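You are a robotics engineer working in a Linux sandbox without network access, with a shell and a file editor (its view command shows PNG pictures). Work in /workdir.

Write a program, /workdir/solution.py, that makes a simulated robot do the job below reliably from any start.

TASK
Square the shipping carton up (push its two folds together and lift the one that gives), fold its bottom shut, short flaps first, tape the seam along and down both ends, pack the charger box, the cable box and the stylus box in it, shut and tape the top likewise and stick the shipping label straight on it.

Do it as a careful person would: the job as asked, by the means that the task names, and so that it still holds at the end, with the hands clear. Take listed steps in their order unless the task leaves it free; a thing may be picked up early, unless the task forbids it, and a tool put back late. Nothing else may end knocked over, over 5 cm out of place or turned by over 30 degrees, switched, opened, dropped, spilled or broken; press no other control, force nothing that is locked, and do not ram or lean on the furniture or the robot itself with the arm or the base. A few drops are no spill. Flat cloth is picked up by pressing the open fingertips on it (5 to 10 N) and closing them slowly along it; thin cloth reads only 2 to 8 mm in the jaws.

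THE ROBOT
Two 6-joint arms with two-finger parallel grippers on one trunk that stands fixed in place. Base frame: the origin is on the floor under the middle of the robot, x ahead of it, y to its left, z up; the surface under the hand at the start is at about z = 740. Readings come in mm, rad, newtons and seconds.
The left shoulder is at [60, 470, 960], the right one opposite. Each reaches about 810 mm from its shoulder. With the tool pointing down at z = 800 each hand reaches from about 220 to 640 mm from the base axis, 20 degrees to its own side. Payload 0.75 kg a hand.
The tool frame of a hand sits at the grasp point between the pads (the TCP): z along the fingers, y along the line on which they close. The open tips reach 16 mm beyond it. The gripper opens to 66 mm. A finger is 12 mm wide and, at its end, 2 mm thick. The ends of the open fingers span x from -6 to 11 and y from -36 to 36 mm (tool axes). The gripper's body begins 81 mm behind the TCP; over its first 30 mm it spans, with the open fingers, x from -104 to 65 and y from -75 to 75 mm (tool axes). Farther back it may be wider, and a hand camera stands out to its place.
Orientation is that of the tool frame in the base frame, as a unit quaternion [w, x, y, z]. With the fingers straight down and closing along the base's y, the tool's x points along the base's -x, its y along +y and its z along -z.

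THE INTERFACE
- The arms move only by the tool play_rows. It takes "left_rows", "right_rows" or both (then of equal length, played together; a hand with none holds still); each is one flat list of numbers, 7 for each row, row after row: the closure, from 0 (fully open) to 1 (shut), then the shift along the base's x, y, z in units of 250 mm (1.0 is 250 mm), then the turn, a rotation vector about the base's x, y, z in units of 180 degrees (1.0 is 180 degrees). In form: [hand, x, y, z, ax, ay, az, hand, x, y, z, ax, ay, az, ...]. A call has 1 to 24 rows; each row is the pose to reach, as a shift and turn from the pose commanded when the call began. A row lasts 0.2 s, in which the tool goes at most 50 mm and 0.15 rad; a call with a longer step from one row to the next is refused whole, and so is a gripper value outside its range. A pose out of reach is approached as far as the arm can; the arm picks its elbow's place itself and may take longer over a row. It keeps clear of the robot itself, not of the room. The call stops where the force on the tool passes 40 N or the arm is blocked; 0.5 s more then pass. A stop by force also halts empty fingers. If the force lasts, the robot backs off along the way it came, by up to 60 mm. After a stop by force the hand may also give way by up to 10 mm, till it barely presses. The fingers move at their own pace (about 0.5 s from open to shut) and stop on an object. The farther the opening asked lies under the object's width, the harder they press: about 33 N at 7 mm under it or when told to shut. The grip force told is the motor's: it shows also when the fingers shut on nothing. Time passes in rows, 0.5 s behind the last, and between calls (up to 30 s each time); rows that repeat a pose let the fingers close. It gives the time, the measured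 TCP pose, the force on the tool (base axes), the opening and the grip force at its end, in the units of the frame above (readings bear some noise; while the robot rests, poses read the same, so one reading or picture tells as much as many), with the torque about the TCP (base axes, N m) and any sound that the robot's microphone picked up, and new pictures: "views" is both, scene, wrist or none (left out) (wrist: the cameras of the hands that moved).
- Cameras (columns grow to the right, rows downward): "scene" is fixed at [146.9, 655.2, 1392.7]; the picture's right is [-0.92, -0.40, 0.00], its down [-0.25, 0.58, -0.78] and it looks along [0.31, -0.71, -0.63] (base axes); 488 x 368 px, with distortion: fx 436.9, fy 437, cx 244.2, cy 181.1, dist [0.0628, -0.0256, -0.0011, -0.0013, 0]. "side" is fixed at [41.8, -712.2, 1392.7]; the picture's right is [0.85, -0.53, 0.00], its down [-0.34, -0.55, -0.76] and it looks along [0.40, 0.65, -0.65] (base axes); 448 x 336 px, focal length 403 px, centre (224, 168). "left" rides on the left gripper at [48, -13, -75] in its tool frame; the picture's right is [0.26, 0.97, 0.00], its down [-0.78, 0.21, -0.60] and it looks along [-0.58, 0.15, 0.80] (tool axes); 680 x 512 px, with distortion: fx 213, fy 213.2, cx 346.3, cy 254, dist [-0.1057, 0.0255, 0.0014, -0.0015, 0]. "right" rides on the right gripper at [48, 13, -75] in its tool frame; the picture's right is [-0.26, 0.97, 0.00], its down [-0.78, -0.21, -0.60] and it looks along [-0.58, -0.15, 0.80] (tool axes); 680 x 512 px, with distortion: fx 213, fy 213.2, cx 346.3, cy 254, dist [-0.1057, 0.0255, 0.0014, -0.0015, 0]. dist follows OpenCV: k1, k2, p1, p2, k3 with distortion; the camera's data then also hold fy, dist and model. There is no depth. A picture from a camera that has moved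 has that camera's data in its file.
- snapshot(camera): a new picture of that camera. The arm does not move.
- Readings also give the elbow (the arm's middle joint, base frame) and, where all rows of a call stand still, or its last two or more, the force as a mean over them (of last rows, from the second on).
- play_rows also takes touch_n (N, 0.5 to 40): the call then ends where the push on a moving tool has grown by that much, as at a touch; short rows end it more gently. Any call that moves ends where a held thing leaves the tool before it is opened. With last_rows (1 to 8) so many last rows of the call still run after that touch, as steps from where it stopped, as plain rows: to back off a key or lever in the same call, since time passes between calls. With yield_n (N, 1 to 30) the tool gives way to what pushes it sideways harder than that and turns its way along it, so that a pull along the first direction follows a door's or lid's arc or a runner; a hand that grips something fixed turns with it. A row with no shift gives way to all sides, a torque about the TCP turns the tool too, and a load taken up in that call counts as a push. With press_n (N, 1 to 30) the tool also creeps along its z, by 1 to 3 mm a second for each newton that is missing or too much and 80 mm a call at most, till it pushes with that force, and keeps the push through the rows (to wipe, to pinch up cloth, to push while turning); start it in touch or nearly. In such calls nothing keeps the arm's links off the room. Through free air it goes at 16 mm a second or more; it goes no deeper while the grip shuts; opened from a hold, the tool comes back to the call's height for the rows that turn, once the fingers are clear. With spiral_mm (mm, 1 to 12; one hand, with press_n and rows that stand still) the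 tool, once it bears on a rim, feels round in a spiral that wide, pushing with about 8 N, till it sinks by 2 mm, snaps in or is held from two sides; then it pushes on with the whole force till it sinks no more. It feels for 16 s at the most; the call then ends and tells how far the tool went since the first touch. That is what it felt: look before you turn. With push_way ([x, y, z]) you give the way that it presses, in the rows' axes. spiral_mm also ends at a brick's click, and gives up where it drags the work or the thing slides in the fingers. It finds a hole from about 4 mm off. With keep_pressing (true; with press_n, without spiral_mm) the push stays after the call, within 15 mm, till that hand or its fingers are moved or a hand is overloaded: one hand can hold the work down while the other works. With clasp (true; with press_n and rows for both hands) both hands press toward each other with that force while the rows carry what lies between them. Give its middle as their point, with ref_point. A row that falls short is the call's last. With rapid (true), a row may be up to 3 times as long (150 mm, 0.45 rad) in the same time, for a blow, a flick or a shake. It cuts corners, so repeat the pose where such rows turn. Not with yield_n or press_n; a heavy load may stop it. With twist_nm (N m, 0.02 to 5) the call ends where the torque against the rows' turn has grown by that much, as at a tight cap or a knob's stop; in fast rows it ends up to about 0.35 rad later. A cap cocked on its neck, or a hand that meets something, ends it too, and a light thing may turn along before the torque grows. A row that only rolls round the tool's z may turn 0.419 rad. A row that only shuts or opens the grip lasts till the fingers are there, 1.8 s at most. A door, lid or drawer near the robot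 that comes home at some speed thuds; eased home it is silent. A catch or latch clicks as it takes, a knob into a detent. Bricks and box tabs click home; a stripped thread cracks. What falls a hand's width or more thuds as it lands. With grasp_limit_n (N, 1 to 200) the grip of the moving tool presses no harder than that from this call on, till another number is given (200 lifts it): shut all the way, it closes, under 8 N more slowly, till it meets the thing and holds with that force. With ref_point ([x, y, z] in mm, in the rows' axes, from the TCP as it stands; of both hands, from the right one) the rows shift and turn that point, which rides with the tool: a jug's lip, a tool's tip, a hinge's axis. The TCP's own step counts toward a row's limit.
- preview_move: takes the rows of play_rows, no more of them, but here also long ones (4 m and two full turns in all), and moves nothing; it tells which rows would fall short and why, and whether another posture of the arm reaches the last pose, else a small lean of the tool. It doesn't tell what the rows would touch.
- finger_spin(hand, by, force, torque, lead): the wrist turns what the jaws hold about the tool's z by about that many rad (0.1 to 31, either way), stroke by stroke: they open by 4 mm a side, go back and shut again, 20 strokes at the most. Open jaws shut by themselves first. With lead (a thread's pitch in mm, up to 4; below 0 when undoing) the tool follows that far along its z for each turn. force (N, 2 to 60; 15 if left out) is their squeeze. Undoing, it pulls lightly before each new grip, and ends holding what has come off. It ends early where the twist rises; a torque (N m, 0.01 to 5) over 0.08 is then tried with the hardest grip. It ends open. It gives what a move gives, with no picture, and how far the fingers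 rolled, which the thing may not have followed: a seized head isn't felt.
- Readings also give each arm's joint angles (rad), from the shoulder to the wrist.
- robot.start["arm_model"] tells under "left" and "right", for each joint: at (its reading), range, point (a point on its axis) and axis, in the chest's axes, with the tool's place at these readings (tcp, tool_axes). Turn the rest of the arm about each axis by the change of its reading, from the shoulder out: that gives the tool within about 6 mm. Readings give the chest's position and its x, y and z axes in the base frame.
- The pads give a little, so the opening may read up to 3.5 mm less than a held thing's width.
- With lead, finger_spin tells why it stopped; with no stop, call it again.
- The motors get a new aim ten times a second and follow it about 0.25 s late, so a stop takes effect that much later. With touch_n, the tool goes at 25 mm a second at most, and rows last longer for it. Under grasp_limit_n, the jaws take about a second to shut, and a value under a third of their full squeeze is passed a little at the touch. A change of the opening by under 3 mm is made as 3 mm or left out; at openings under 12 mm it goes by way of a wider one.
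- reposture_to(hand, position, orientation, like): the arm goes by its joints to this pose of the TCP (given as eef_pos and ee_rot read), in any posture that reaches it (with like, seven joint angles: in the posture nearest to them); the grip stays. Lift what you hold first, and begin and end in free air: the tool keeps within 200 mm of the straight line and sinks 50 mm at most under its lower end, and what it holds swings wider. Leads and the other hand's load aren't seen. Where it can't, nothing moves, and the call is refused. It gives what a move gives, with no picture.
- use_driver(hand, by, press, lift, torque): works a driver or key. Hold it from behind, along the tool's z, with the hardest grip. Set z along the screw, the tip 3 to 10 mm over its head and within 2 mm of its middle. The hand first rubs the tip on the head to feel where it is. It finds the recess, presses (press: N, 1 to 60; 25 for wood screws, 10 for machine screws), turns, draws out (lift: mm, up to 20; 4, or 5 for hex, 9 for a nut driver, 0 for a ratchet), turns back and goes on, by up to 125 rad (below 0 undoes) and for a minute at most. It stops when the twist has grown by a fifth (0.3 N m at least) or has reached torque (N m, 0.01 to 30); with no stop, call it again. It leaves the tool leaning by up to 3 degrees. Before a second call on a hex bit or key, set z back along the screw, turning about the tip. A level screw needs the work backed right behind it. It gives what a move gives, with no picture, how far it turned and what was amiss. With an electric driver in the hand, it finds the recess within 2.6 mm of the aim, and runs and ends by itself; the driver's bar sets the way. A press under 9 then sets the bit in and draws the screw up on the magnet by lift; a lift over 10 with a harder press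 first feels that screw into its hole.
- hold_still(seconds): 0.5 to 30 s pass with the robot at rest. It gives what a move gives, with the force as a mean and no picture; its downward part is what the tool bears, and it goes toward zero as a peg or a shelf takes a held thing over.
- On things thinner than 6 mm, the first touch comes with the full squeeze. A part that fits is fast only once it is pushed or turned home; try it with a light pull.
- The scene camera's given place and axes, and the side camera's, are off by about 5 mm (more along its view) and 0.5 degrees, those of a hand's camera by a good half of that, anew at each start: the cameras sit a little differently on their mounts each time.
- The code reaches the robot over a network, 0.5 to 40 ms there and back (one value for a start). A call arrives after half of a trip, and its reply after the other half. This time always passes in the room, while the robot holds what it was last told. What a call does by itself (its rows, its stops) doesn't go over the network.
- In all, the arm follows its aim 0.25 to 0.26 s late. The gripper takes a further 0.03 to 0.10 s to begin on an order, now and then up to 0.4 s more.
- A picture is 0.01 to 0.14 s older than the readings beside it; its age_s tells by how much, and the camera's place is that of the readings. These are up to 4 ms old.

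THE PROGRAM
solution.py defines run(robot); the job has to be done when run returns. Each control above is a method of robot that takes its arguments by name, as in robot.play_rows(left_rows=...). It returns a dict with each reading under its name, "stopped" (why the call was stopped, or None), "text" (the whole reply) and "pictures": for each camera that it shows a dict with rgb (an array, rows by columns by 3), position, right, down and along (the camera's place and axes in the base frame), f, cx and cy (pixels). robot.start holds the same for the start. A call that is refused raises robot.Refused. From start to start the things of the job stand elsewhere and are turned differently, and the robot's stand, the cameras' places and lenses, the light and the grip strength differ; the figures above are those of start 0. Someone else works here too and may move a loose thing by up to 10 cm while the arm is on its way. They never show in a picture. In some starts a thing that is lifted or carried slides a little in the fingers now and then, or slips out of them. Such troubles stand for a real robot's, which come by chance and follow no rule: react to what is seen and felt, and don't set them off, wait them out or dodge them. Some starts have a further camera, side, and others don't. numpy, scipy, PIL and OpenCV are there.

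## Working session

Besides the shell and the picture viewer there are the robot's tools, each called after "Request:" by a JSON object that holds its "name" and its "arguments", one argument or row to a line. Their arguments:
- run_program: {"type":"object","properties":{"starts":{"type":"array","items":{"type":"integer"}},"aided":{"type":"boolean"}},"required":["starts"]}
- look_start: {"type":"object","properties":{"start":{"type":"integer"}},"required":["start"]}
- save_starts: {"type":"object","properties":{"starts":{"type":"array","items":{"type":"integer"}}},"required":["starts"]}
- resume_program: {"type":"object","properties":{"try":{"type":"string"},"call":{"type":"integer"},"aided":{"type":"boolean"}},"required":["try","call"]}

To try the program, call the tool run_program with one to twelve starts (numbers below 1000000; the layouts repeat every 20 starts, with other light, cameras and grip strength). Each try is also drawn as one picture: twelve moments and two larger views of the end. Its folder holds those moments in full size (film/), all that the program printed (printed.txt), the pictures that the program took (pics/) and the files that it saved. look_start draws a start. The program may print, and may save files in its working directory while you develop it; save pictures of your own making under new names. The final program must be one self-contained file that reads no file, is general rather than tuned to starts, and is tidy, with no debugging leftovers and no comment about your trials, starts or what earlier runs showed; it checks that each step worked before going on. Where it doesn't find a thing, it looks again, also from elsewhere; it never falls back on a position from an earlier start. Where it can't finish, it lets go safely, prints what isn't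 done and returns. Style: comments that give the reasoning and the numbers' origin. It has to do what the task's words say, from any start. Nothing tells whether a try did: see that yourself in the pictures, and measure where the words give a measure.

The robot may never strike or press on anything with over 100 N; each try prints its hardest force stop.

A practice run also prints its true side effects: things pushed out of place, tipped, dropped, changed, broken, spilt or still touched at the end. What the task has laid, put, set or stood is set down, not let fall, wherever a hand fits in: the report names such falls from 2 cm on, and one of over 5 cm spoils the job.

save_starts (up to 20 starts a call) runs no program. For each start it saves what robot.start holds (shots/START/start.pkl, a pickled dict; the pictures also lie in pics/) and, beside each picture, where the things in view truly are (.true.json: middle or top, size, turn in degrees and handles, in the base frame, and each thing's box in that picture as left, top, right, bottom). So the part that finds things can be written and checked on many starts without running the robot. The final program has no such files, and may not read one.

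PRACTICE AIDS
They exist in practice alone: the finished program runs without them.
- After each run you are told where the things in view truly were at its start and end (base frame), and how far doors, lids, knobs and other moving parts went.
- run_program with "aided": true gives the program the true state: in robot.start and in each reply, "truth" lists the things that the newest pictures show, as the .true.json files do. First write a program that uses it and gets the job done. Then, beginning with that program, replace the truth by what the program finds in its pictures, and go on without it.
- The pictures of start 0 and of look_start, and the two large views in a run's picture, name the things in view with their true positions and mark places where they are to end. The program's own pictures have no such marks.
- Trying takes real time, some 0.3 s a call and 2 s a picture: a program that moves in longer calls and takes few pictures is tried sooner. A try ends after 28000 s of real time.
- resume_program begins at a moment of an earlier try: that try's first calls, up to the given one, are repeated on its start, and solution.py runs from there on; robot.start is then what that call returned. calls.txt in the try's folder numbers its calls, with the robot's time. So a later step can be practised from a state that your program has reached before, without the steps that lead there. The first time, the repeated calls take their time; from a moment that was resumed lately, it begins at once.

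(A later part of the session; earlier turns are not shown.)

```bash
cd /workdir; cat src/10_geom.py src/20_motion.py
```

```text
import itertools

import numpy as np
import cv2
from scipy import ndimage, optimize
from scipy.spatial.transform import Rotation

HANDS = ("left", "right")
TABLE = 740.0                   # height of the table top (task sheet)
EX, EY, EZ = np.eye(3)


class Failed(Exception):
    """A step did not work and cannot be put right."""


# ------------------------------------------------------------------ geometry
# Poses are 4 x 4 matrices in mm; angles in the task's steps are in degrees.

def vec(*a):
    return np.array(a, float)


def unit(v):
    return np.asarray(v, float) / np.linalg.norm(v)


def pose(p=(0, 0, 0), rot=None):
    t = np.eye(4)
    t[:3, 3] = p
    if rot is not None:
        t[:3, :3] = rot
    return t


def shift(x, y, z):
    return pose((x, y, z))


def rot_of(v):
    return cv2.Rodrigues(np.asarray(v, float))[0]


def rotvec(rot):
    return Rotation.from_matrix(rot[:3, :3]).as_rotvec()


def turn(axis, degrees, about=(0, 0, 0)):
    rot = rot_of(unit(axis) * np.radians(degrees))
    return pose(np.asarray(about, float) - rot @ about, rot)


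def inv(t):
    return pose(-t[:3, :3].T @ t[:3, 3], t[:3, :3].T)


def at(t, points):
    return np.asarray(points, float) @ t[:3, :3].T + t[:3, 3]


def moved(t, d):
    return pose(t[:3, 3] + d, t[:3, :3])


def aim(p, z, y):
    """Tool pose at p with the fingers along z, closing as nearly along y as can be."""
    z = unit(z)
    y = unit(y - z * np.dot(y, z))
    return pose(p, np.column_stack([np.cross(y, z), y, z]))


def flat_pose(x, y, yaw, z=TABLE):
    return shift(x, y, z) @ turn(EZ, yaw)


def yaw_of(t):
    return np.degrees(np.arctan2(t[1, 0], t[0, 0]))


def wrap(degrees, period=360.0):
    return (degrees + period / 2) % period - period / 2


def gap(a, b):
    """Distance in mm and angle in rad between two poses."""
    cos = (np.sum(a[:3, :3] * b[:3, :3]) - 1) / 2
    return np.linalg.norm(a[:3, 3] - b[:3, 3]), np.arccos(np.clip(cos, -1, 1))


def blend(a, b, s):
    step = rot_of(s * rotvec(b[:3, :3] @ a[:3, :3].T))
    return pose(a[:3, 3] + s * (b[:3, 3] - a[:3, 3]), step @ a[:3, :3])


def nudged(t, d):
    """The pose shifted by d[:3] and turned about its own origin by the rotation vector d[3:]."""
    return pose(t[:3, 3] + d[:3], rot_of(d[3:6]) @ t[:3, :3])


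def offset(a, b):
    """The six numbers that nudge a into b."""
    return np.r_[b[:3, 3] - a[:3, 3], rotvec(b[:3, :3] @ a[:3, :3].T)]


# ---------------------------------------------------------------- kinematics
# Link lengths and joint ranges as robot.start["arm_model"] gives them; its third joint is fixed.

SIDE = {"left": -1, "right": 1}
UPPER_OUT, UPPER, FOREARM, HAND = 60.0, 300.0, 300.0, 199.7
# Two ranges are cut short: the elbow stays out of the room behind the robot, and bent, since near the
# stretched arm the joints' friction reads as 40 N on the tool.
LIMITS = np.array([[-3.054, 3.054], [-0.9, 1.221], [0.6, 3.106],
                   [-3.054, 3.054], [-1.832, 2.199], [-3.054, 3.054]])
TOOL_AXES = np.array([[0, 0, 1.0], [0, 1, 0], [-1, 0, 0]])


def tipped(p, heading, dip, roll=0, tip=(4, 0, 16)):
    """Tool pose that has its point tip at p; at roll 0 the jaws are level and the camera is underneath."""
    return pose(p) @ turn(EZ, heading) @ turn(EY, dip) @ pose(rot=TOOL_AXES) @ turn(EZ, roll) @ pose(-vec(*tip))


def shoulder(hand):
    return vec(60, -470 * SIDE[hand], 960)


def spin(axis, a):
    c, s = np.cos(a), np.sin(a)
    return np.array([[[1, 0, 0], [0, c, -s], [0, s, c]], [[c, 0, s], [0, 1, 0], [-s, 0, c]],
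                     [[c, -s, 0], [s, c, 0], [0, 0, 1]]][axis])


def chain(hand, q):
    """Tool pose, the six joint axes and a point on each."""
    s, top = SIDE[hand], shoulder(hand)
    waist = spin(2, s * q[0])
    elbow = top + waist @ spin(1, q[1]) @ (UPPER_OUT, 0, UPPER)
    fore = waist @ spin(1, q[1] + q[2] - np.pi / 2)
    wrist = elbow + FOREARM * fore[:, 0]
    rolled = fore @ spin(0, s * q[3])
    last = rolled @ spin(1, q[4]) @ spin(0, s * q[5])
    axes = np.array([s * EZ, waist[:, 1], waist[:, 1], s * fore[:, 0], rolled[:, 1], s * last[:, 0]])
    points = np.array([top, top, elbow, wrist, wrist, wrist])
    return pose(wrist + HAND * last[:, 0], last @ TOOL_AXES), axes, points


def forward(hand, q):
    return chain(hand, q)[0]


def jacobian(hand, q):
    tool, axes, points = chain(hand, q)
    return np.vstack([np.cross(axes, tool[:3, 3] - points).T, axes.T])


def inverse(hand, tool, flip=False):
    """Joint angles with the elbow up; beyond reach the elbow's angle comes out under its limit."""
    s = SIDE[hand]
    w = tool[:3, 3] - HAND * tool[:3, 2] - shoulder(hand)
    heading, out = np.arctan2(w[1], w[0]), np.hypot(w[0], w[1])
    upper, crook = np.hypot(UPPER_OUT, UPPER), np.arctan2(UPPER_OUT, UPPER)
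    cos = (w @ w - upper ** 2 - FOREARM ** 2) / (2 * upper * FOREARM)
    bend = np.arccos(np.clip(cos, -1, 1))
    lift = np.arctan2(out, w[2]) - crook - np.arctan2(FOREARM * np.sin(bend), upper + FOREARM * np.cos(bend))
    elbow = bend + crook if cos <= 1 else 1 - cos
    m = (spin(2, heading) @ spin(1, lift + bend + crook - np.pi / 2)).T @ tool[:3, :3] @ TOOL_AXES.T
    f = -1 if flip else 1
    return vec(s * heading, lift, elbow, s * np.arctan2(f * m[1, 0], -f * m[2, 0]),
               f * np.arccos(np.clip(m[0, 0], -1, 1)), s * np.arctan2(f * m[0, 1], f * m[0, 2]))


# ----------------------------------------------------------------------- arms
# The readings come from the motors. What truly holds differs from them by a fixed offset in each
# joint and a shift of the arm's foot, and the hand's camera sits a little off its place. All poses
# in the task's steps are true ones; Arm converts.

ROW_UNITS = vec(250, 250, 250, np.pi, np.pi, np.pi)
STICTION = vec(3, 10, 7.5, 4, 4, 3) / 1000       # rad that each joint trails its command, measured
SAG = vec(0, 67, 15, 85, 85, 0) / 1e6            # rad for each mm of lever, measured


class Arm:
    def __init__(self, hand):
        self.hand = hand
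        self.error = np.zeros(15)     # joint offsets (6), shift of the foot (3), camera mount (6)
        self.friction = STICTION
        self.opening = 66.0
        self.load = np.zeros((0, 4))  # balls round what the hand holds, in the tool frame

    def read(self, reply):
        w, x, y, z = reply[self.hand + "_ee_rot"]
        self.reading = pose(reply[self.hand + "_eef_pos"], Rotation.from_quat([x, y, z, w]).as_matrix())
        self.joints = np.array(reply[self.hand + "_joint angles"])[[0, 1, 3, 4, 5, 6]]
        self.force = np.array(reply[self.hand + "_force"])
        self.width = reply[self.hand + "_opening"]

    def forget(self):
        """At the start and after a stop the rows count from the command that holds the arm where it is."""
        self.q, self.way = self.joints, np.zeros(6)
        self.sent = self.command(self.q)

    def true(self, q, error=None):
        error = self.error if error is None else error
        return moved(forward(self.hand, q + error[:6]), error[6:9])

    @property
    def tool(self):
        """Where the tool truly is."""
        return self.true(self.joints) @ inv(forward(self.hand, self.joints)) @ self.reading

    @property
    def goal(self):
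        """Where the tool was last told to be."""
        return self.true(self.q)

    def solve(self, tool, flip):
        return inverse(self.hand, moved(tool, -self.error[6:9]), flip) - self.error[:6]

    def trace(self, poses, q):
        """Joint angles along the poses, going on from q; angles run on past their limits."""
        path = []
        for tool in poses:
            both = [self.solve(tool, flip) for flip in (False, True)]
            both = [q + wrap(b - q, 2 * np.pi) for b in both]
            q = min(both, key=lambda b: np.abs(b - q).sum())
            path.append(q)

    def command(self, q, blocked=False, trim=0):
        """The pose to ask for so that the joints, which trail and sag, come to q; blocked ones do not turn."""
        if not blocked:
            self.way = np.clip(self.way + (q - self.q) / 0.002, -1, 1)
        self.q = q
        # Sag and the shoulder's friction grow with the lever (mm) of the weight beyond each joint.
        tool, axes, points = chain(self.hand, q)
        middles = np.tile((points[3] + tool[:3, 3]) / 2, (6, 1))
        middles[1] = 0.35 * points[2] + 0.4 * points[3] + 0.25 * tool[:3, 3]
        lever = (np.cross(middles - points, -EZ) * axes).sum(1)
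        self.friction = STICTION + vec(0, 23e-6, 0, 0, 0, 0) * np.abs(lever)
        return forward(self.hand, q + self.way * self.friction - SAG * lever + trim)

    def balls(self, q, opening=None):
        """Balls (x, y, z, radius) that cover the arm, its hand and its load."""
        half = (self.opening if opening is None else opening) / 2
        tool, _, points = chain(self.hand, q + self.error[:6])
        fingers = [(x, s * (half + y), z, r) for s in (-1, 1) for x, y, z, r in FINGER]
        local = np.vstack([fingers, BODY, (48, 13 * SIDE[self.hand], -80, 21), self.load])
        links = [points[3] + s * (points[2] - points[3]) for s in np.linspace(0, 1, 7)] + [(points[1] + points[2]) / 2]
        centres = np.vstack([at(tool, local[:, :3]), links]) + self.error[6:9]
        return np.c_[centres, np.r_[local[:, 3], 40, 40, 42, 42, 42, 45, 55, 55]]


# The gripper as balls in the tool frame, from the task sheet and from the hands' views of each other.
FINGER = [(2, 1, 12, 4), (3, 3, 0, 7), (5, 7, -18, 12), (8, 12, -42, 20), (6, 14, -68, 22)]
BODY = [(-5, y, -100, 26) for y in (-56, -28, 0, 28, 56)] + [
    (-55, 0, -108, 28), (-82, 0, -108, 27), (0, 0, -135, 40), (0, 0, -170, 40)]


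def block(frame, size, centre=(0, 0, 0)):
    """An obstacle: the inverse of its pose and half its size."""
    return inv(frame @ pose(centre)), np.asarray(size, float) / 2


def clearance(balls, blocks, others=None):
    """The least gap between the balls and the blocks or the other balls."""
    frames, halves = np.array([b[0] for b in blocks]), np.array([b[1] for b in blocks])
    out = np.abs(balls[:, :3] @ frames[:, :3, :3].transpose(0, 2, 1) + frames[:, None, :3, 3]) - halves[:, None]
    gaps = np.linalg.norm(np.maximum(out, 0), axis=2) + np.minimum(out.max(2), 0) - balls[:, 3]
    if others is None:
        return gaps.min()
    apart = np.linalg.norm(balls[:, None, :3] - others[:, :3], axis=2) - balls[:, 3:] - others[:, 3]
    return min(gaps.min(), apart.min())


def slack(path):
    """How far the joints stay from their limits, in rad."""
    return min((path - LIMITS[:, 0]).min(), (LIMITS[:, 1] - path).min())


def densify(waypoints, mm, rad):
    """Straight lines through the waypoints ({hand: poses}) in steps that all hands take together."""
    lists = list(waypoints.values())
    out = [[] for _ in lists]
    for i in range(1, len(lists[0])):
        steps = int(max(max(np.divide(gap(w[i - 1], w[i]), (mm, rad))) for w in lists)) + 1
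        for rows, w in zip(out, lists):
            rows += [blend(w[i - 1], w[i], (k + 1) / steps) for k in range(steps)]
    return dict(zip(waypoints, out))


def between(a, b, rad):
    steps = int(np.abs((b - a) * (2, 2, 1.5, 1, 1, 0.7)).max() / rad) + 1
    return [a + (b - a) * (k + 1) / steps for k in range(steps)]


def find_way(start, goal, free):
    """Joint waypoints from start to goal by two random trees that grow together (RRT-Connect)."""
    def open_line(a, b):
        return all(free(q) for q in between(a, b, 0.05))

    if open_line(start, goal):
        return [start, goal]
    random = np.random.default_rng(0)
    trees = [[[start]], [[goal]]]
    for round_ in range(1500):
        spread = vec(0.4, 0.5, 0.5, 0.6, 0.6, 0.6) * (0.5 + round_ / 150)
        target = start + (goal - start) * random.uniform(-0.1, 1.1) + random.normal(size=6) * spread
        target = np.clip(target, LIMITS[:, 0] + 0.1, LIMITS[:, 1] - 0.1)
        ends = []
        for tree in trees[::1 if round_ % 2 else -1]:
            branch = min(tree, key=lambda b: np.abs(b[-1] - target).sum())
            reached = list(itertools.takewhile(free, between(branch[-1], target, 0.05)))
            if not reached:
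                break
            tree.append(branch + [reached[-1]])
            ends.append(reached[-1])
            target = reached[-1]
        if len(ends) == 2 and np.allclose(*ends):
            way = trees[0][-1] + trees[1][-1][-2::-1]
            way = [start] + [q for a, b in zip(way, way[1:]) for q in between(a, b, 0.3)]
            short = [0]
            while short[-1] < len(way) - 1:
                short.append(next((k for k in range(len(way) - 1, short[-1] + 1, -1)
                                   if open_line(way[short[-1]], way[k])), short[-1] + 1))
            return [way[k] for k in short]
    raise Failed("no free way for the arm")


class Rig:
    """Both arms, and the things that they have to keep clear of."""

    def __init__(self, robot):
        self.robot = robot
        self.arms = {hand: Arm(hand) for hand in HANDS}
        self.fixed = {name: View(picture).camera for name, picture in robot.start["pictures"].items() if name not in HANDS}
        self.take(robot.start)
        for arm in self.arms.values():
            arm.forget()
        # The robot's platform has its top at z = 833 and its front at x = 175.
        self.things = {"table": [block(shift(400, 0, TABLE - 100), (3000, 3000, 200))],
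                       "robot": [block(shift(0, 0, 815), (350, 1240, 40))]
                       + [block(pose(shoulder(h)), (190, 190, 200), (0, 0, -60)) for h in HANDS]}

    def take(self, reply):
        self.reply = reply
        for arm in self.arms.values():
            arm.read(reply)

    def other(self, hand):
        return self.arms[HANDS[hand == "left"]]

    def blocks(self, ignore=()):
        return [b for name, group in self.things.items() if name not in ignore for b in group]

    def room(self, hand, q, ignore=(), opening=None):
        """The gap between this arm at q and all else."""
        other = self.other(hand)
        return clearance(self.arms[hand].balls(q, opening)[:-2], self.blocks(ignore),
                         None if "arm" in ignore else other.balls(other.q))

    def play(self, paths, rest=0, blocked=False, **options):
        """Run joint paths of equal length. False if the robot stopped on the way."""
        return self.send({hand: [self.arms[hand].command(q, blocked) for q in paths[hand]] for hand in paths}, rest, **options)

    def send(self, commands, rest=0, **options):
        arms = [self.arms[hand] for hand in commands]
        rows = densify({arm.hand: [arm.sent] + commands[arm.hand] for arm in arms}, 48, 0.145)
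        rows = {hand: poses + poses[-1:] * rest for hand, poses in rows.items()}
        for first in range(0, len(rows[arms[0].hand]), 24):
            part = {a.hand + "_rows": [float(x) for t in rows[a.hand][first:first + 24]
                                       for x in (1 - a.opening / 66, *offset(a.sent, t) / ROW_UNITS)] for a in arms}
            self.take(self.robot.play_rows(**part, **options))
            if self.reply["stopped"]:
                for arm in self.arms.values():
                    arm.forget()
                return False
            if "out of reach" in self.reply["text"]:
                # The call has ended at a pose that is not told; a move to where it is makes it known.
                for arm in arms:
                    self.reposture(arm.hand, arm.joints)
                return False
            for arm in arms:
                arm.sent = rows[arm.hand][first:first + 24][-1]
        return True

    def line(self, waypoints, speed=100, rest=0, **options):
        """Straight lines through true poses ({hand: pose or poses}), at about this speed in mm/s."""
        waypoints = {hand: [self.arms[hand].goal] + list(np.reshape(w, (-1, 4, 4))) for hand, w in waypoints.items()}
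        paths = {hand: self.arms[hand].trace(poses, self.arms[hand].q)
                 for hand, poses in densify(waypoints, speed / 5, min(speed / 1200, 0.12)).items()}
        if min(slack(path) for path in paths.values()) < -0.01:
            raise Failed("a move lies out of the arm's reach")
        return self.play(paths, rest, **options)

    def settle(self, *hands, within=1.5, tries=3):
        """Take out what the joints still lack; only for hands that touch nothing."""
        for _ in range(tries):
            commands = {}
            for arm in (a for a in map(self.arms.get, hands) if gap(a.tool, a.goal)[0] > within):
                # Friction swallows small reversals, so a joint that went too far backs off and comes the same way again.
                q, lack = arm.q, arm.q - arm.trace([arm.tool], arm.q)[0]
                again = (np.abs(lack) > 0.001) & (lack * arm.way < np.abs(lack))
                back = arm.command(q - np.where(arm.way < 0, -0.005, 0.005) * again, trim=lack)
                commands[arm.hand] = [back] * 3 + [arm.command(q, trim=lack)]
            if not commands or not self.send(commands):
                return
            # Rows are relative, so counting from the plain command keeps the correction for later moves.
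            for arm in map(self.arms.get, commands):
                arm.sent = arm.command(arm.q)

    def insist(self, *hands):
        """Ask once more for what soft joints under load have not given."""
        arms = [self.arms[hand] for hand in hands]
        self.move({a.hand: moved(a.goal, np.clip(a.goal[:3, 3] - a.tool[:3, 3], -18, 18)) for a in arms}, 60)

    def grip(self, openings, rest=0, **options):
        for hand, opening in openings.items():
            self.arms[hand].opening = opening
        return self.play({hand: [self.arms[hand].q] for hand in openings}, rest, **options)

    def rate(self, hand, poses, ignore=(), opening=None, enough=15):
        """The better wrist posture for a run of poses: (merit, first joint angles, least gap)."""
        arm = self.arms[hand]
        poses = [poses[0]] + densify({hand: poses}, 25, 0.15)[hand]
        best = (-np.inf, None, -np.inf)
        for flip in (False, True):
            path = arm.trace(poses, arm.solve(poses[0], flip))
            spare = slack(path)
            if spare < 0.03 or np.abs(path[:, 4]).min() < 0.12:
                continue
            gap_ = min(self.room(hand, q, ignore, opening) for q in path)
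            # A straight wrist swings round fast, so it costs merit, as do joints near their ends.
            swing = np.abs(np.diff(path[:, 3])).max(initial=0)
            merit = (min(gap_, enough) + 30 * min(spare, 0.25) - 60 * max(swing - 0.25, 0)
                     - 0.5 * np.abs(path[0] - arm.q).sum() - 2 * max(np.abs(path[:, 3]).max() - 1.6, 0))
            best = max(best, (merit, path[0], gap_), key=lambda b: b[0])
        return best

    def best(self, hand, runs, ignore=(), opening=None, enough=15):
        """Of several runs of poses the best one's number, its first joint angles and its least gap."""
        rated = [self.rate(hand, run, ignore, opening, enough) for run in runs]
        k = max(range(len(runs)), key=lambda k: rated[k][0])
        return k, rated[k][1], rated[k][2]

    def approach(self, hand, runs, ignore=(), least=0, opening=None):
        """Go to where the best of the runs begins; gives its number."""
        k, q, gap_ = self.best(hand, runs, ignore, opening)
        print("   approach", hand, k, "of", len(runs), "gap %.0f" % gap_, q)
        if gap_ < least:
            raise Failed("the %s hand has no room" % hand)
        self.travel(hand, q)
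        self.settle(hand)
        return k

    def move(self, waypoints, speed=100, rest=0, **options):
        """A line that nothing should stop."""
        if not self.line(waypoints, speed, rest, **options):
            raise Failed("a move was stopped (%s)" % (self.reply["stopped"] or "out of reach"))

    def travel(self, hand, goal, ignore=(), margin=30):
        """Go to joint angles, or to a pose, round all that is known to stand in the way."""
        arm = self.arms[hand]
        if np.ndim(goal) == 2:
            goal = self.rate(hand, [goal], ignore)[1]
            if goal is None:
                raise Failed("a place lies out of the arm's reach")
        if np.abs(goal - arm.q).max() < 0.01:
            return
        ends = [(arm.true(q), self.room(hand, q, ignore)) for q in (arm.q, goal)]

        def free(q):
            # The margin narrows toward an end that is itself close to something.
            tool = arm.true(q)
            need = min(margin, *(gap_ - 2 + 0.15 * gap(tool, end)[0] for end, gap_ in ends))
            return self.room(hand, q, ignore) >= need

        way = find_way(arm.q, goal, free)
        path = [q for a, b in zip(way, way[1:]) for q in between(a, b, 0.11)]
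        # Poses do not tell the wrist which way to bend on from straight; there it goes by its joints.
        straight = ndimage.binary_dilation([abs(q[4]) < 0.15 for q in path])
        for by_joints, run in itertools.groupby(zip(straight, path), key=lambda s: s[0]):
            run = [q for _, q in run]
            if not (all(self.reposture(hand, q) for q in run[::-6][::-1]) if by_joints else self.play({hand: run})):
                raise Failed("the %s arm did not get through" % hand)

    def reposture(self, hand, q):
        arm, tool = self.arms[hand], forward(hand, q)
        x, y, z, w = Rotation.from_matrix(tool[:3, :3]).as_quat()
        self.take(self.robot.reposture_to(hand=hand, position=tool[:3, 3].tolist(), orientation=[w, x, y, z],
                                          like=np.insert(q, 2, 0).tolist()))
        for stopped in self.arms.values() if self.reply["stopped"] else [arm]:
            stopped.forget()
        arm.sent = arm.reading
        return not self.reply["stopped"]
```

```bash
cd /workdir; cat src/30_view.py src/40_calibrate.py src/45_carton.py src/60_boxes.py
```

```text
# ------------------------------------------------------------------- pictures

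class View:
    """A picture with its camera's lens and pose (x right, y down, z along)."""

    def __init__(self, picture):
        self.rgb = np.asarray(picture["rgb"], np.float32)
        # Differences of logarithms depend neither on the brightness nor on the colour cast.
        self.log = np.log(cv2.GaussianBlur(self.rgb, (0, 0), 0.8) + 6)
        self.focal = vec(picture["f"], picture.get("fy", picture["f"]))
        self.centre = vec(picture["cx"], picture["cy"])
        self.dist = np.asarray(picture.get("dist", np.zeros(5)), float)
        u, _, v = np.linalg.svd(np.column_stack([picture["right"], picture["down"], picture["along"]]))
        self.camera = pose(picture["position"], u @ v)
        self.free = np.ones(self.rgb.shape[:2], np.uint8)

    def project(self, points, camera=None):
        """Pixels of points; far off the picture for those behind the lens or outside its field."""
        camera = self.camera if camera is None else camera
        c = (points - camera[:3, 3]) @ camera[:3, :3]
        depth = np.maximum(c[..., 2], 1.0)
        x, y = c[..., 0] / depth, c[..., 1] / depth
        r2 = x * x + y * y
        k1, k2, p1, p2 = self.dist[:4]
        scale = 1 + k1 * r2 + k2 * r2 * r2
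        pixels = np.stack([x * scale + 2 * p1 * x * y + p2 * (r2 + 2 * x * x),
                           y * scale + p1 * (r2 + 2 * y * y) + 2 * p2 * x * y], -1) * self.focal + self.centre
        pixels[(c[..., 2] <= 1) | (r2 > (6 if k2 > 0 else 1))] = -1000
        return pixels

    def rays(self, pixels):
        """Directions in the base frame that the pixels look along."""
        lens = np.array([[self.focal[0], 0, self.centre[0]], [0, self.focal[1], self.centre[1]], [0, 0, 1]])
        plain = cv2.undistortPointsIter(np.asarray(pixels, float).reshape(-1, 1, 2), lens, self.dist, None, None,
                                        (cv2.TERM_CRITERIA_COUNT, 30, 0))[:, 0]
        return np.c_[plain, np.ones(len(plain))] @ self.camera[:3, :3].T

    def on_plane(self, pixels, height):
        rays = self.rays(pixels)
        eye = self.camera[:3, 3]
        return eye + rays * ((height - eye[2]) / np.minimum(rays[:, 2], -1e-3))[:, None]

    def sample(self, image, pixels, border=0):
        flat = np.asarray(pixels, np.float32).reshape(-1, 2)
        padded = np.r_[flat, np.zeros((-len(flat) % 1024, 2), np.float32)].reshape(-1, 1024, 2)
        out = cv2.remap(image, padded, None, cv2.INTER_LINEAR, borderValue=border)
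        return out.reshape((-1,) + image.shape[2:])[:len(flat)].reshape(pixels.shape[:-1] + image.shape[2:])

    def sees(self, pixels):
        return self.sample(self.free * 255, pixels) == 255

    def hide(self, balls):
        """Mark what lies behind these balls as not seen."""
        height, width = self.free.shape
        grid = np.dstack(np.meshgrid(np.arange(1.5, width, 4), np.arange(1.5, height, 4)))
        hidden = behind(self.camera[:3, 3], self.rays(grid), balls).reshape(grid.shape[:2])
        self.free[np.kron(hidden, np.ones((4, 4)))[:height, :width] > 0] = 0

    def across(self, points, tangents, camera=None):
        """Pixels of points on edges, and the edges' normals there: outward where a face lies to the left."""
        pixels = self.project(points, camera)
        along = self.project(points + tangents, camera) - pixels
        along /= np.linalg.norm(along, axis=-1, keepdims=True) + 1e-9
        return pixels, np.stack([-along[..., 1], along[..., 0]], -1)

    def edges(self, image, points, tangents, reach, camera=None, signed=True, least=0.05):
        """The strongest step of the image within reach (pixels) across each edge point."""
        pixels, normals = self.across(points, tangents, camera)
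        s = np.arange(-reach - 1.5, reach + 1.6, 0.5)
        grid = pixels[:, None] + normals[:, None] * s[:, None]
        sideways = normals[:, None, ::-1] * (1.5, -1.5)
        profile = sum(self.sample(image, grid + k * sideways) for k in (-1, 0, 1)) / 3
        step, s = profile[:, :-4] - profile[:, 4:], s[2:-2]
        step = step if signed else np.linalg.norm(step.reshape(step.shape[:2] + (-1,)), axis=2)
        # Very strong steps count little more than clear ones, so that the nearer of two wins.
        k = np.argmax(np.minimum(step, 0.3 + 0.2 * step) * np.exp(-0.5 * (s / reach) ** 2), 1).clip(1, len(s) - 2)
        a, b, c = (step[np.arange(len(k)), k + d] for d in (-1, 0, 1))
        found = s[k] + 0.5 * np.clip((a - c) / (2 * (a - 2 * b + c) - 1e-9), -0.5, 0.5)
        seen = self.sees(grid).all(1)
        return pixels + normals * found[:, None], normals, seen & (b > least) & (b >= np.maximum(a, c)), seen


def behind(eye, rays, balls):
    """Which rays from the eye meet one of the balls (those round the eye itself apart)."""
    centres = balls[:, :3] - eye
    distance = np.linalg.norm(centres, axis=1)
    cos = np.sqrt(1 - np.minimum(balls[:, 3] / distance, 1) ** 2)
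    outside = distance > balls[:, 3] + 5
    rays = rays / np.linalg.norm(rays, axis=1, keepdims=True)
    return (rays @ (centres / distance[:, None]).T > cos)[:, outside].any(1)


def edge_points(segments, count):
    """Points spread over the segments, and the segments' directions at them."""
    segments = np.asarray(segments, float)
    s = np.linspace(0.07, 0.93, count)[:, None]
    points = segments[:, None, 0] * (1 - s) + segments[:, None, 1] * s
    along = segments[:, 1] - segments[:, 0]
    return points.reshape(-1, 3), np.repeat(along / np.linalg.norm(along, axis=1, keepdims=True), count, 0)


def placed_camera(view, arm, error=None):
    """The true pose of a hand's camera when it took the view."""
    error = arm.error if error is None else error
    told = inv(forward(arm.hand, view.joints)) @ view.told
    return arm.true(view.joints, error) @ nudged(told, error[9:])


def look(rig, name):
    view = View(rig.robot.snapshot(camera=name)["pictures"][name])
    view.name, view.told = name, view.camera
    if name in HANDS:
        view.joints = rig.arms[name].joints
        view.camera = placed_camera(view, rig.arms[name])
    else:
        view.camera = rig.fixed[name]
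    view.hide(np.vstack([a.balls(a.joints, a.width) for a in rig.arms.values()]))
    return view


def look_round(rig):
    return [look(rig, name) for name in (*HANDS, *rig.fixed)]


def gaze(rig, hand, target, headings, dips, distance, rolls=(90, -90)):
    """Point the hand so that the target shows between its camera's edge and its fingers."""
    runs = [[tipped(target, *way, (40, 0, distance))] for way in itertools.product(headings, dips, rolls)]
    _, q, room = rig.best(hand, runs, enough=40)
    if room > 15:
        rig.travel(hand, q)


def viewpoints(rig, hand, target, distances, tilts, count=400):
    """Joint angles, found by chance, at which the hand points at the target from free air."""
    arm, random, found = rig.arms[hand], np.random.default_rng(1), []
    for _ in range(count):
        z = (turn(EZ, random.uniform(0, 360)) @ turn(EX, random.uniform(*tilts)))[:3, :3] @ -EZ
        tool = aim(target - z * random.uniform(*distances), z, random.normal(size=3))
        for flip in (False, True):
            q = arm.solve(tool, flip)
            if slack(q) > 0.2 and abs(q[3]) < 1.5 and abs(q[5]) < 2.2 and abs(q[4]) > 0.25 and rig.room(hand, q) > 30:
                found.append(q)
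    return found


# ---------------------------------------------------------------- calibration
# The flat carton is the pattern. Its frame: origin on the table under its middle, x toward the top
# flaps, y toward the left fold. It is 370 x 254 mm; the long flaps reach to 127, the short to 123.

def flat_outline():
    """The flat carton's upper edges, the card to their left; the first ten make the outline."""
    def top(x, y):
        return x, y, 12.5 if y < 35 else 11.5 - 0.03 * (y - 38)
    outline = [(127, -182, 127, 32), (123, 38, 123, 182), (53, -182, 127, -182), (123, 182, 53, 182)]
    slots = [(127, 32, 53, 32), (53, 38, 123, 38)]
    folds = [(-48, -185, 48, -185), (48, 185, -48, 185)]

    def mirrored(lines):
        return lines + [(-c, d, -a, b) for a, b, c, d in lines]
    return [(top(a, b), top(c, d)) for a, b, c, d in mirrored(outline) + folds + mirrored(slots)]


def card_image(view):
    """Card is brighter than the wood, and yellower."""
    return 2 * view.log[..., 1] - view.log[..., 0]


def slopes(view, image, blur):
    smooth = cv2.GaussianBlur(image, (0, 0), blur)
    return np.dstack([cv2.Sobel(smooth, cv2.CV_32F, *d) / 8 * view.free for d in ((1, 0), (0, 1))])


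def find_flat(view, x=(230, 600), y=(-480, -60), yaw=(-40, 50)):
    """The flat carton's pose that fits the view best, roughly."""
    slope = slopes(view, card_image(view), 3.5)
    points, tangents = edge_points(flat_outline()[:10], 5)
    spots = np.dstack(np.meshgrid(np.arange(*x, 8), np.arange(*y, 8), TABLE)[:3]).reshape(-1, 1, 3)
    best = (-np.inf, None)
    for angle in np.arange(*yaw, 3):
        turned = turn(EZ, angle)
        pixels, normals = view.across(spots + at(turned, points), at(turned, tangents))
        score = np.clip(-(view.sample(slope, pixels) * normals).sum(2), -0.01, 0.025).sum(1)
        best = max(best, (score.max(), pose(spots[score.argmax(), 0]) @ turned), key=lambda b: b[0])
    return best[1]


def locate_camera(view, flat, degrees, mm=30):
    """The camera's pose over the flat carton and its covariance; None if the edges do not fit."""
    points, tangents = edge_points(flat_outline(), 14)
    points, tangents = at(flat, points), tangents @ flat[:3, :3].T
    image = card_image(view)
    slope = slopes(view, image, 2.5)

    def score(d):
        pixels, normals = view.across(points[:140:2], tangents[:140:2], nudged(view.camera, d))
        return np.clip(-(view.sample(slope, pixels) * normals).sum(1), 0, 0.03).sum()

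    steps = np.radians(np.arange(-degrees, degrees + 0.1, 1.5))
    d = max((vec(0, 0, 0, *w) for w in itertools.product(steps, repeat=3)), key=score)
    for reach in (12, 10, 7, 5, 3, 2.5):
        pixels, normals, good, seen = view.edges(image, points, tangents, reach, nudged(view.camera, d))
        good[140:] &= reach <= 5
        if good.sum() < 40:
            return None

        def misfit(d):
            return np.r_[((view.project(points, nudged(view.camera, d)) - pixels) * normals).sum(1)[good], d[:3] / mm]

        fit = optimize.least_squares(misfit, d, loss="soft_l1", f_scale=reach / 6, x_scale=[1] * 3 + [0.005] * 3)
        d = fit.x
    if (np.abs(fit.fun) < 0.7).sum() < 0.65 * seen.sum():
        return None
    return inv(flat) @ nudged(view.camera, d), np.linalg.inv(fit.jac.T @ fit.jac)


# How large each error may be, from the task sheet: joints (rad), foot, camera place (mm) and axes.
ERROR_SIZE = np.r_[np.radians([0.5, 0.5, 0.5, 3, 3, 3]), 4, 4, 4, 2.5, 2.5, 2.5, np.radians([0.3] * 3)]


def adjust(rig, sightings, flat):
    """Fit the arms' errors and the carton's pose to the sightings; gives that pose and their misfits."""
    noise = np.diag(np.r_[[0.7] * 3, [0.002] * 3] ** 2)
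    weights = [np.linalg.inv(np.linalg.cholesky(spread + noise)) for _, _, spread in sightings]

    def misfit(x):
        errors = dict(zip(HANDS, x[3:].reshape(2, -1) * ERROR_SIZE))
        return np.concatenate([weight @ offset(placed_camera(view, rig.arms[view.name], errors[view.name]),
                                               flat_pose(*x[:3]) @ seen)
                               for (view, seen, _), weight in zip(sightings, weights)] + [x[3:]])

    start = np.concatenate([flat[:2, 3], [yaw_of(flat)]] + [rig.arms[hand].error / ERROR_SIZE for hand in HANDS])
    fit = optimize.least_squares(misfit, start, loss="soft_l1", f_scale=2.5)
    for hand, error in zip(HANDS, fit.x[3:].reshape(2, -1) * ERROR_SIZE):
        rig.arms[hand].error = error
    return flat_pose(*fit.x[:3]), np.linalg.norm(fit.fun[:6 * len(sightings)].reshape(-1, 6), axis=1)


def park(rig, hand):
    """High up on the hand's own side, out of the other's way."""
    rig.travel(hand, vec(0.35, -0.35, 1.75, 0, 1.65, 0.35))


def calibrate(rig):
    """Look at the flat carton from many postures. Gives its pose and the views."""
    views, sightings, flat = [], [], None
    rig.travel("right", aim((330, -270, 1090), (0.1, 0, -1), EY))
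    park(rig, "left")
    for hand in ("right", "left"):
        arm = rig.arms[hand]
        if flat is None:
            flat = find_flat(look(rig, hand))
        choice = viewpoints(rig, hand, flat[:3, 3], (220, 420), (0, 60), 1500)
        visited, count = [], 0
        while count < 7 and len(visited) < 14 and choice:
            # Postures that differ most tell the joints' errors apart best.
            q = max(choice, key=lambda q: min((np.linalg.norm((q - v) * (2, 2, 2, 1, 1, 0.5)) for v in visited),
                                              default=-np.abs(q - arm.q).sum()))
            visited.append(q)
            rig.travel(hand, q)
            views.append(look(rig, hand))
            sighting = locate_camera(views[-1], flat, 3 if count >= 2 else 9)
            if sighting is not None:
                count += 1
                sightings.append((views[-1],) + sighting)
                flat, misfits = adjust(rig, sightings, flat)
        park(rig, hand)
    print(len(views), np.round(misfits, 1))
    for name in rig.fixed:
        views.append(look(rig, name))
        sighting = locate_camera(views[-1], flat, 1.5, 1.5)
        print('   fixed',name,None if sighting is None else offset(rig.fixed[name],flat @ sighting[0])*(1,1,1,57,57,57))
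        if sighting is not None:
            views[-1].camera = rig.fixed[name] = flat @ sighting[0]
    for view in views[:-len(rig.fixed)]:
        view.camera = placed_camera(view, rig.arms[view.name])
    return flat, views


# ----------------------------------------------------------------- the carton
# Its frame: origin in its middle, y along the seams toward its left end, z toward the flaps that
# are worked on. The sizes are measured on the flat carton; the walls are hinged at their inner faces.

LONG, WIDE, BOARD, FLAP = 220.0, 150.0, 3.5, 76.0
FAR, LEFT, NEAR, RIGHT = range(4)
RIM = (50.5, 47.0, 50.5, 47.0)          # the flaps' creases, from the middle
STANDING = RIM[FAR] + FLAP               # the middle's height while it stands on its open flaps
SPAN = (LONG, WIDE, LONG, WIDE)
UPPER_FLAPS, LOWER_FLAPS = 0, 1


class Carton:
    def __init__(self, frame, skew=0.0):
        self.frame = frame
        self.skew = skew                 # degrees by which the end walls stand off square
        self.flaps = np.zeros((2, 4))    # degrees by which each flap is folded in

    def wall(self, side):
        """A wall's frame: origin in the middle of the board, x outward, z as the carton's."""
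        s = np.radians(self.skew)
        place = (shift(0, LONG / 2, 0) @ turn(EZ, 90 + self.skew) if side % 2
                 else shift(WIDE / 2 * np.cos(s), WIDE / 2 * np.sin(s), 0))
        return self.frame @ turn(EZ, 180 * (side // 2)) @ place @ shift(BOARD / 2, 0, 0)

    def flap(self, side, end=UPPER_FLAPS, angle=None):
        """A flap's frame: origin in the middle of its crease, x out of its outer face, z toward its edge."""
        angle = self.flaps[end, side] if angle is None else angle
        return self.wall(side) @ turn(EX, 180 * end) @ shift(0, 0, RIM[side]) @ turn(EY, -angle)

    def panels(self):
        """Middle and size of each wall and flap."""
        return [(self.wall(k), (BOARD, SPAN[k], 2 * RIM[k])) for k in range(4)] + [
            (self.flap(k, end) @ shift(0, 0, FLAP / 2), (BOARD, SPAN[k] - 6, FLAP)) for end in (0, 1) for k in range(4)]

    def blocks(self):
        return [block(*panel) for panel in self.panels()]


# ------------------------------------------------------------------ the boxes

CONTACT = (2, 0, 12)        # the fingers toe in, so they hold at this point of the tool frame
GENTLE, FIRM = 12, 200      # grip limits in N: for the light boxes, and none


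def grasps(box, tilts=(0, 10, -10, 20, -20, 30, -30)):
    """Tool poses in the box's frame: from above across its width, the tips 13 mm down its sides."""
    return [shift(0, 0, box.size[2] / 2 - 9) @ turn(EY, tilt) @ aim((0, 0, 0), -EZ, s * EY) @ pose(-vec(*CONTACT))
            for tilt in tilts for s in (1, -1)]


def can_take(job, hand, box, frame):
    runs = [[moved(frame @ grasp, 90 * EZ), frame @ grasp] for grasp in grasps(box)]
    return job.rig.best(hand, runs, (box.name, "table", "arm"), box.size[1] + 14)[2] > 3


def free_spots(job, box, keep_out, near):
    """Places on the table with room for the box and the fingers, those nearest to a point first."""
    blocks = job.rig.blocks((box.name, "table")) + keep_out
    length, width, height = box.size
    balls = np.array([(x, 0, 0) for x in np.linspace(width - length, length - width, 5) / 2])
    spots = [flat_pose(x, y, yaw, TABLE + height / 2) for x in range(220, 600, 20) for y in range(-160, 440, 20)
             for yaw in (0, 45, 90, 135)]
    for spot in sorted(spots, key=lambda s: np.linalg.norm(s[:2, 3] - near)):
        centres = at(spot, balls)
        if (min(centres[:, 0].min() - job.front, job.left_edge - centres[:, 1].max()) > width / 2 + 15
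                and clearance(np.c_[centres, np.full(5, width / 2 + 25)], blocks) > 0):
            yield spot


def carry_run(box, grasp, end, height):
    start, end = box.frame @ grasp, end @ grasp
    return [moved(start, 70 * EZ), start, moved(start, height * EZ), moved(end, (start[2, 3] + height - end[2, 3]) * EZ), end]


def carry(job, hand, box, ends, height=95):
    """Take the box and set it down at the best of these frames. False if the hand cannot go that way;
    if the box has moved or gets lost, it is looked for anew."""
    rig, arm = job.rig, job.rig.arms[hand]
    ways = [(grasp, end) for grasp in grasps(box) for end in ends]
    k, q, room = rig.best(hand, [carry_run(box, *way, height) for way in ways], (box.name, "table", "arm"), box.size[1] + 8)
    print('   carry',hand,box.name,k,'gap %.0f'%room)
    if room < -3:
        return False
    (grasp, end), planned = ways[k], box.frame
    park(rig, HANDS[hand == "left"])
    rig.grip({hand: 66}, grasp_limit_n=FIRM)
    rig.travel(hand, q)
    # The second look comes at the last moment, with the fingertips just over the box.
    for above in (27, 0):
        if not sight_box(job, hand, box) or np.any(np.array(gap(planned, box.frame)) > (15, 0.2)):
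            return lost(job, hand, box)
        _, start, lifted, over, down = carry_run(box, grasp, end, height)
        arm.opening = min(box.size[1] + 18, 66)
        rig.move({hand: moved(start, above * EZ)}, 60, rest=3)
        if above:
            rig.settle(hand)
    rig.grip({hand: 0}, grasp_limit_n=GENTLE)
    held = (abs(arm.width - box.size[1] + 2) < 5 and rig.line({hand: [lifted, over]}, 150)
            and abs(arm.width - box.size[1] + 2) < 5)
    grasp = sight_held_box(job, hand, box, grasp) if held else None
    if grasp is None:
        return lost(job, hand, box)
    rig.move({hand: [moved(end @ grasp, (over[2, 3] - down[2, 3]) * EZ), moved(end @ grasp, 25 * EZ)]})
    rig.settle(hand)
    rig.line({hand: end @ grasp}, 50)
    rig.grip({hand: box.size[1] + 7}, grasp_limit_n=FIRM)
    rig.move({hand: over})
    job.put(box, flat_pose(*end[:2, 3], yaw_of(end), end[2, 3]))
    return True


def lost(job, hand, box):
    goal = job.rig.arms[hand].goal
    job.rig.grip({hand: 66}, grasp_limit_n=FIRM)
    job.rig.move({hand: moved(goal, max(TABLE + 100 - goal[2, 3], 0) * EZ)})
    find_box(job, box)
    return True


def put_aside(job, box, keep_out, near, hands):
    """Carry the box to a free spot near a point, at which these hands can take it."""
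    for hand in (h for h in HANDS if can_take(job, h, box, box.frame)):
        spots = (spot for spot in itertools.islice(free_spots(job, box, keep_out, near), 150)
                 if all(can_take(job, h, box, spot) for h in {hand, *hands}))
        if any(carry(job, hand, box, [spot, spot @ turn(EZ, 180)]) for spot in itertools.islice(spots, 6)):
            return
    raise Failed("the %s cannot be put aside" % box.name)


def hand_over(job, box):
    put_aside(job, box, [], vec(job.front + 80, 0), HANDS)


def clear_away(job, keep_out):
    """Move the boxes that lie in the zones of the work to the left part of the table."""
    for _ in range(12):
        in_way = [box for box in job.boxes.values() if clearance(box.balls(), keep_out) < 0]
        if not in_way:
            return
        # The leftmost first, so that the middle is free when one has to be handed over.
        box = max(in_way, key=lambda b: b.frame[1, 3])
        if can_take(job, "left", box, box.frame):
            put_aside(job, box, keep_out, vec(job.front + 120, 260), ["left"])
        else:
            hand_over(job, box)
    raise Failed("the boxes are still in the way")


def packed_frames(job, box):
    """Where a box is let go. The stylus and cable boxes lie side by side and the charger box across both, which
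    leaves the short flaps room to swing. Off the middle the hand leans, to keep its body between the flaps."""
    floor = job.carton.frame @ shift(0, 0, -RIM[LEFT] + 4)
    if box.name == "charger box":
        return [floor @ shift(0, 0, BOXES["cable box"][2] + box.size[2] / 2) @ turn(EZ, yaw) for yaw in (0, 180)]
    side = -1 if box.name == "stylus box" else 1
    return [floor @ shift(26 * side, 0, box.size[2] / 2 + box.size[1] / 2 * np.sin(np.radians(lean)))
            @ turn(EY, -side * lean) @ turn(EZ, yaw) for lean in (8, 13) for yaw in (90, -90)]


def pack(job):
    """Only the right hand reaches into the carton; the left one brings it the boxes that lie too far."""
    for box in job.boxes.values():
        for _ in range(8):
            sight_carton(job, ["right"])
            if not (can_take(job, "right", box, box.frame) and carry(job, "right", box, packed_frames(job, box), 205)):
                hand_over(job, box)
            if job.holds(box):
                del job.rig.things[box.name]
                break
        else:
            raise Failed("the %s is not packed" % box.name)
```

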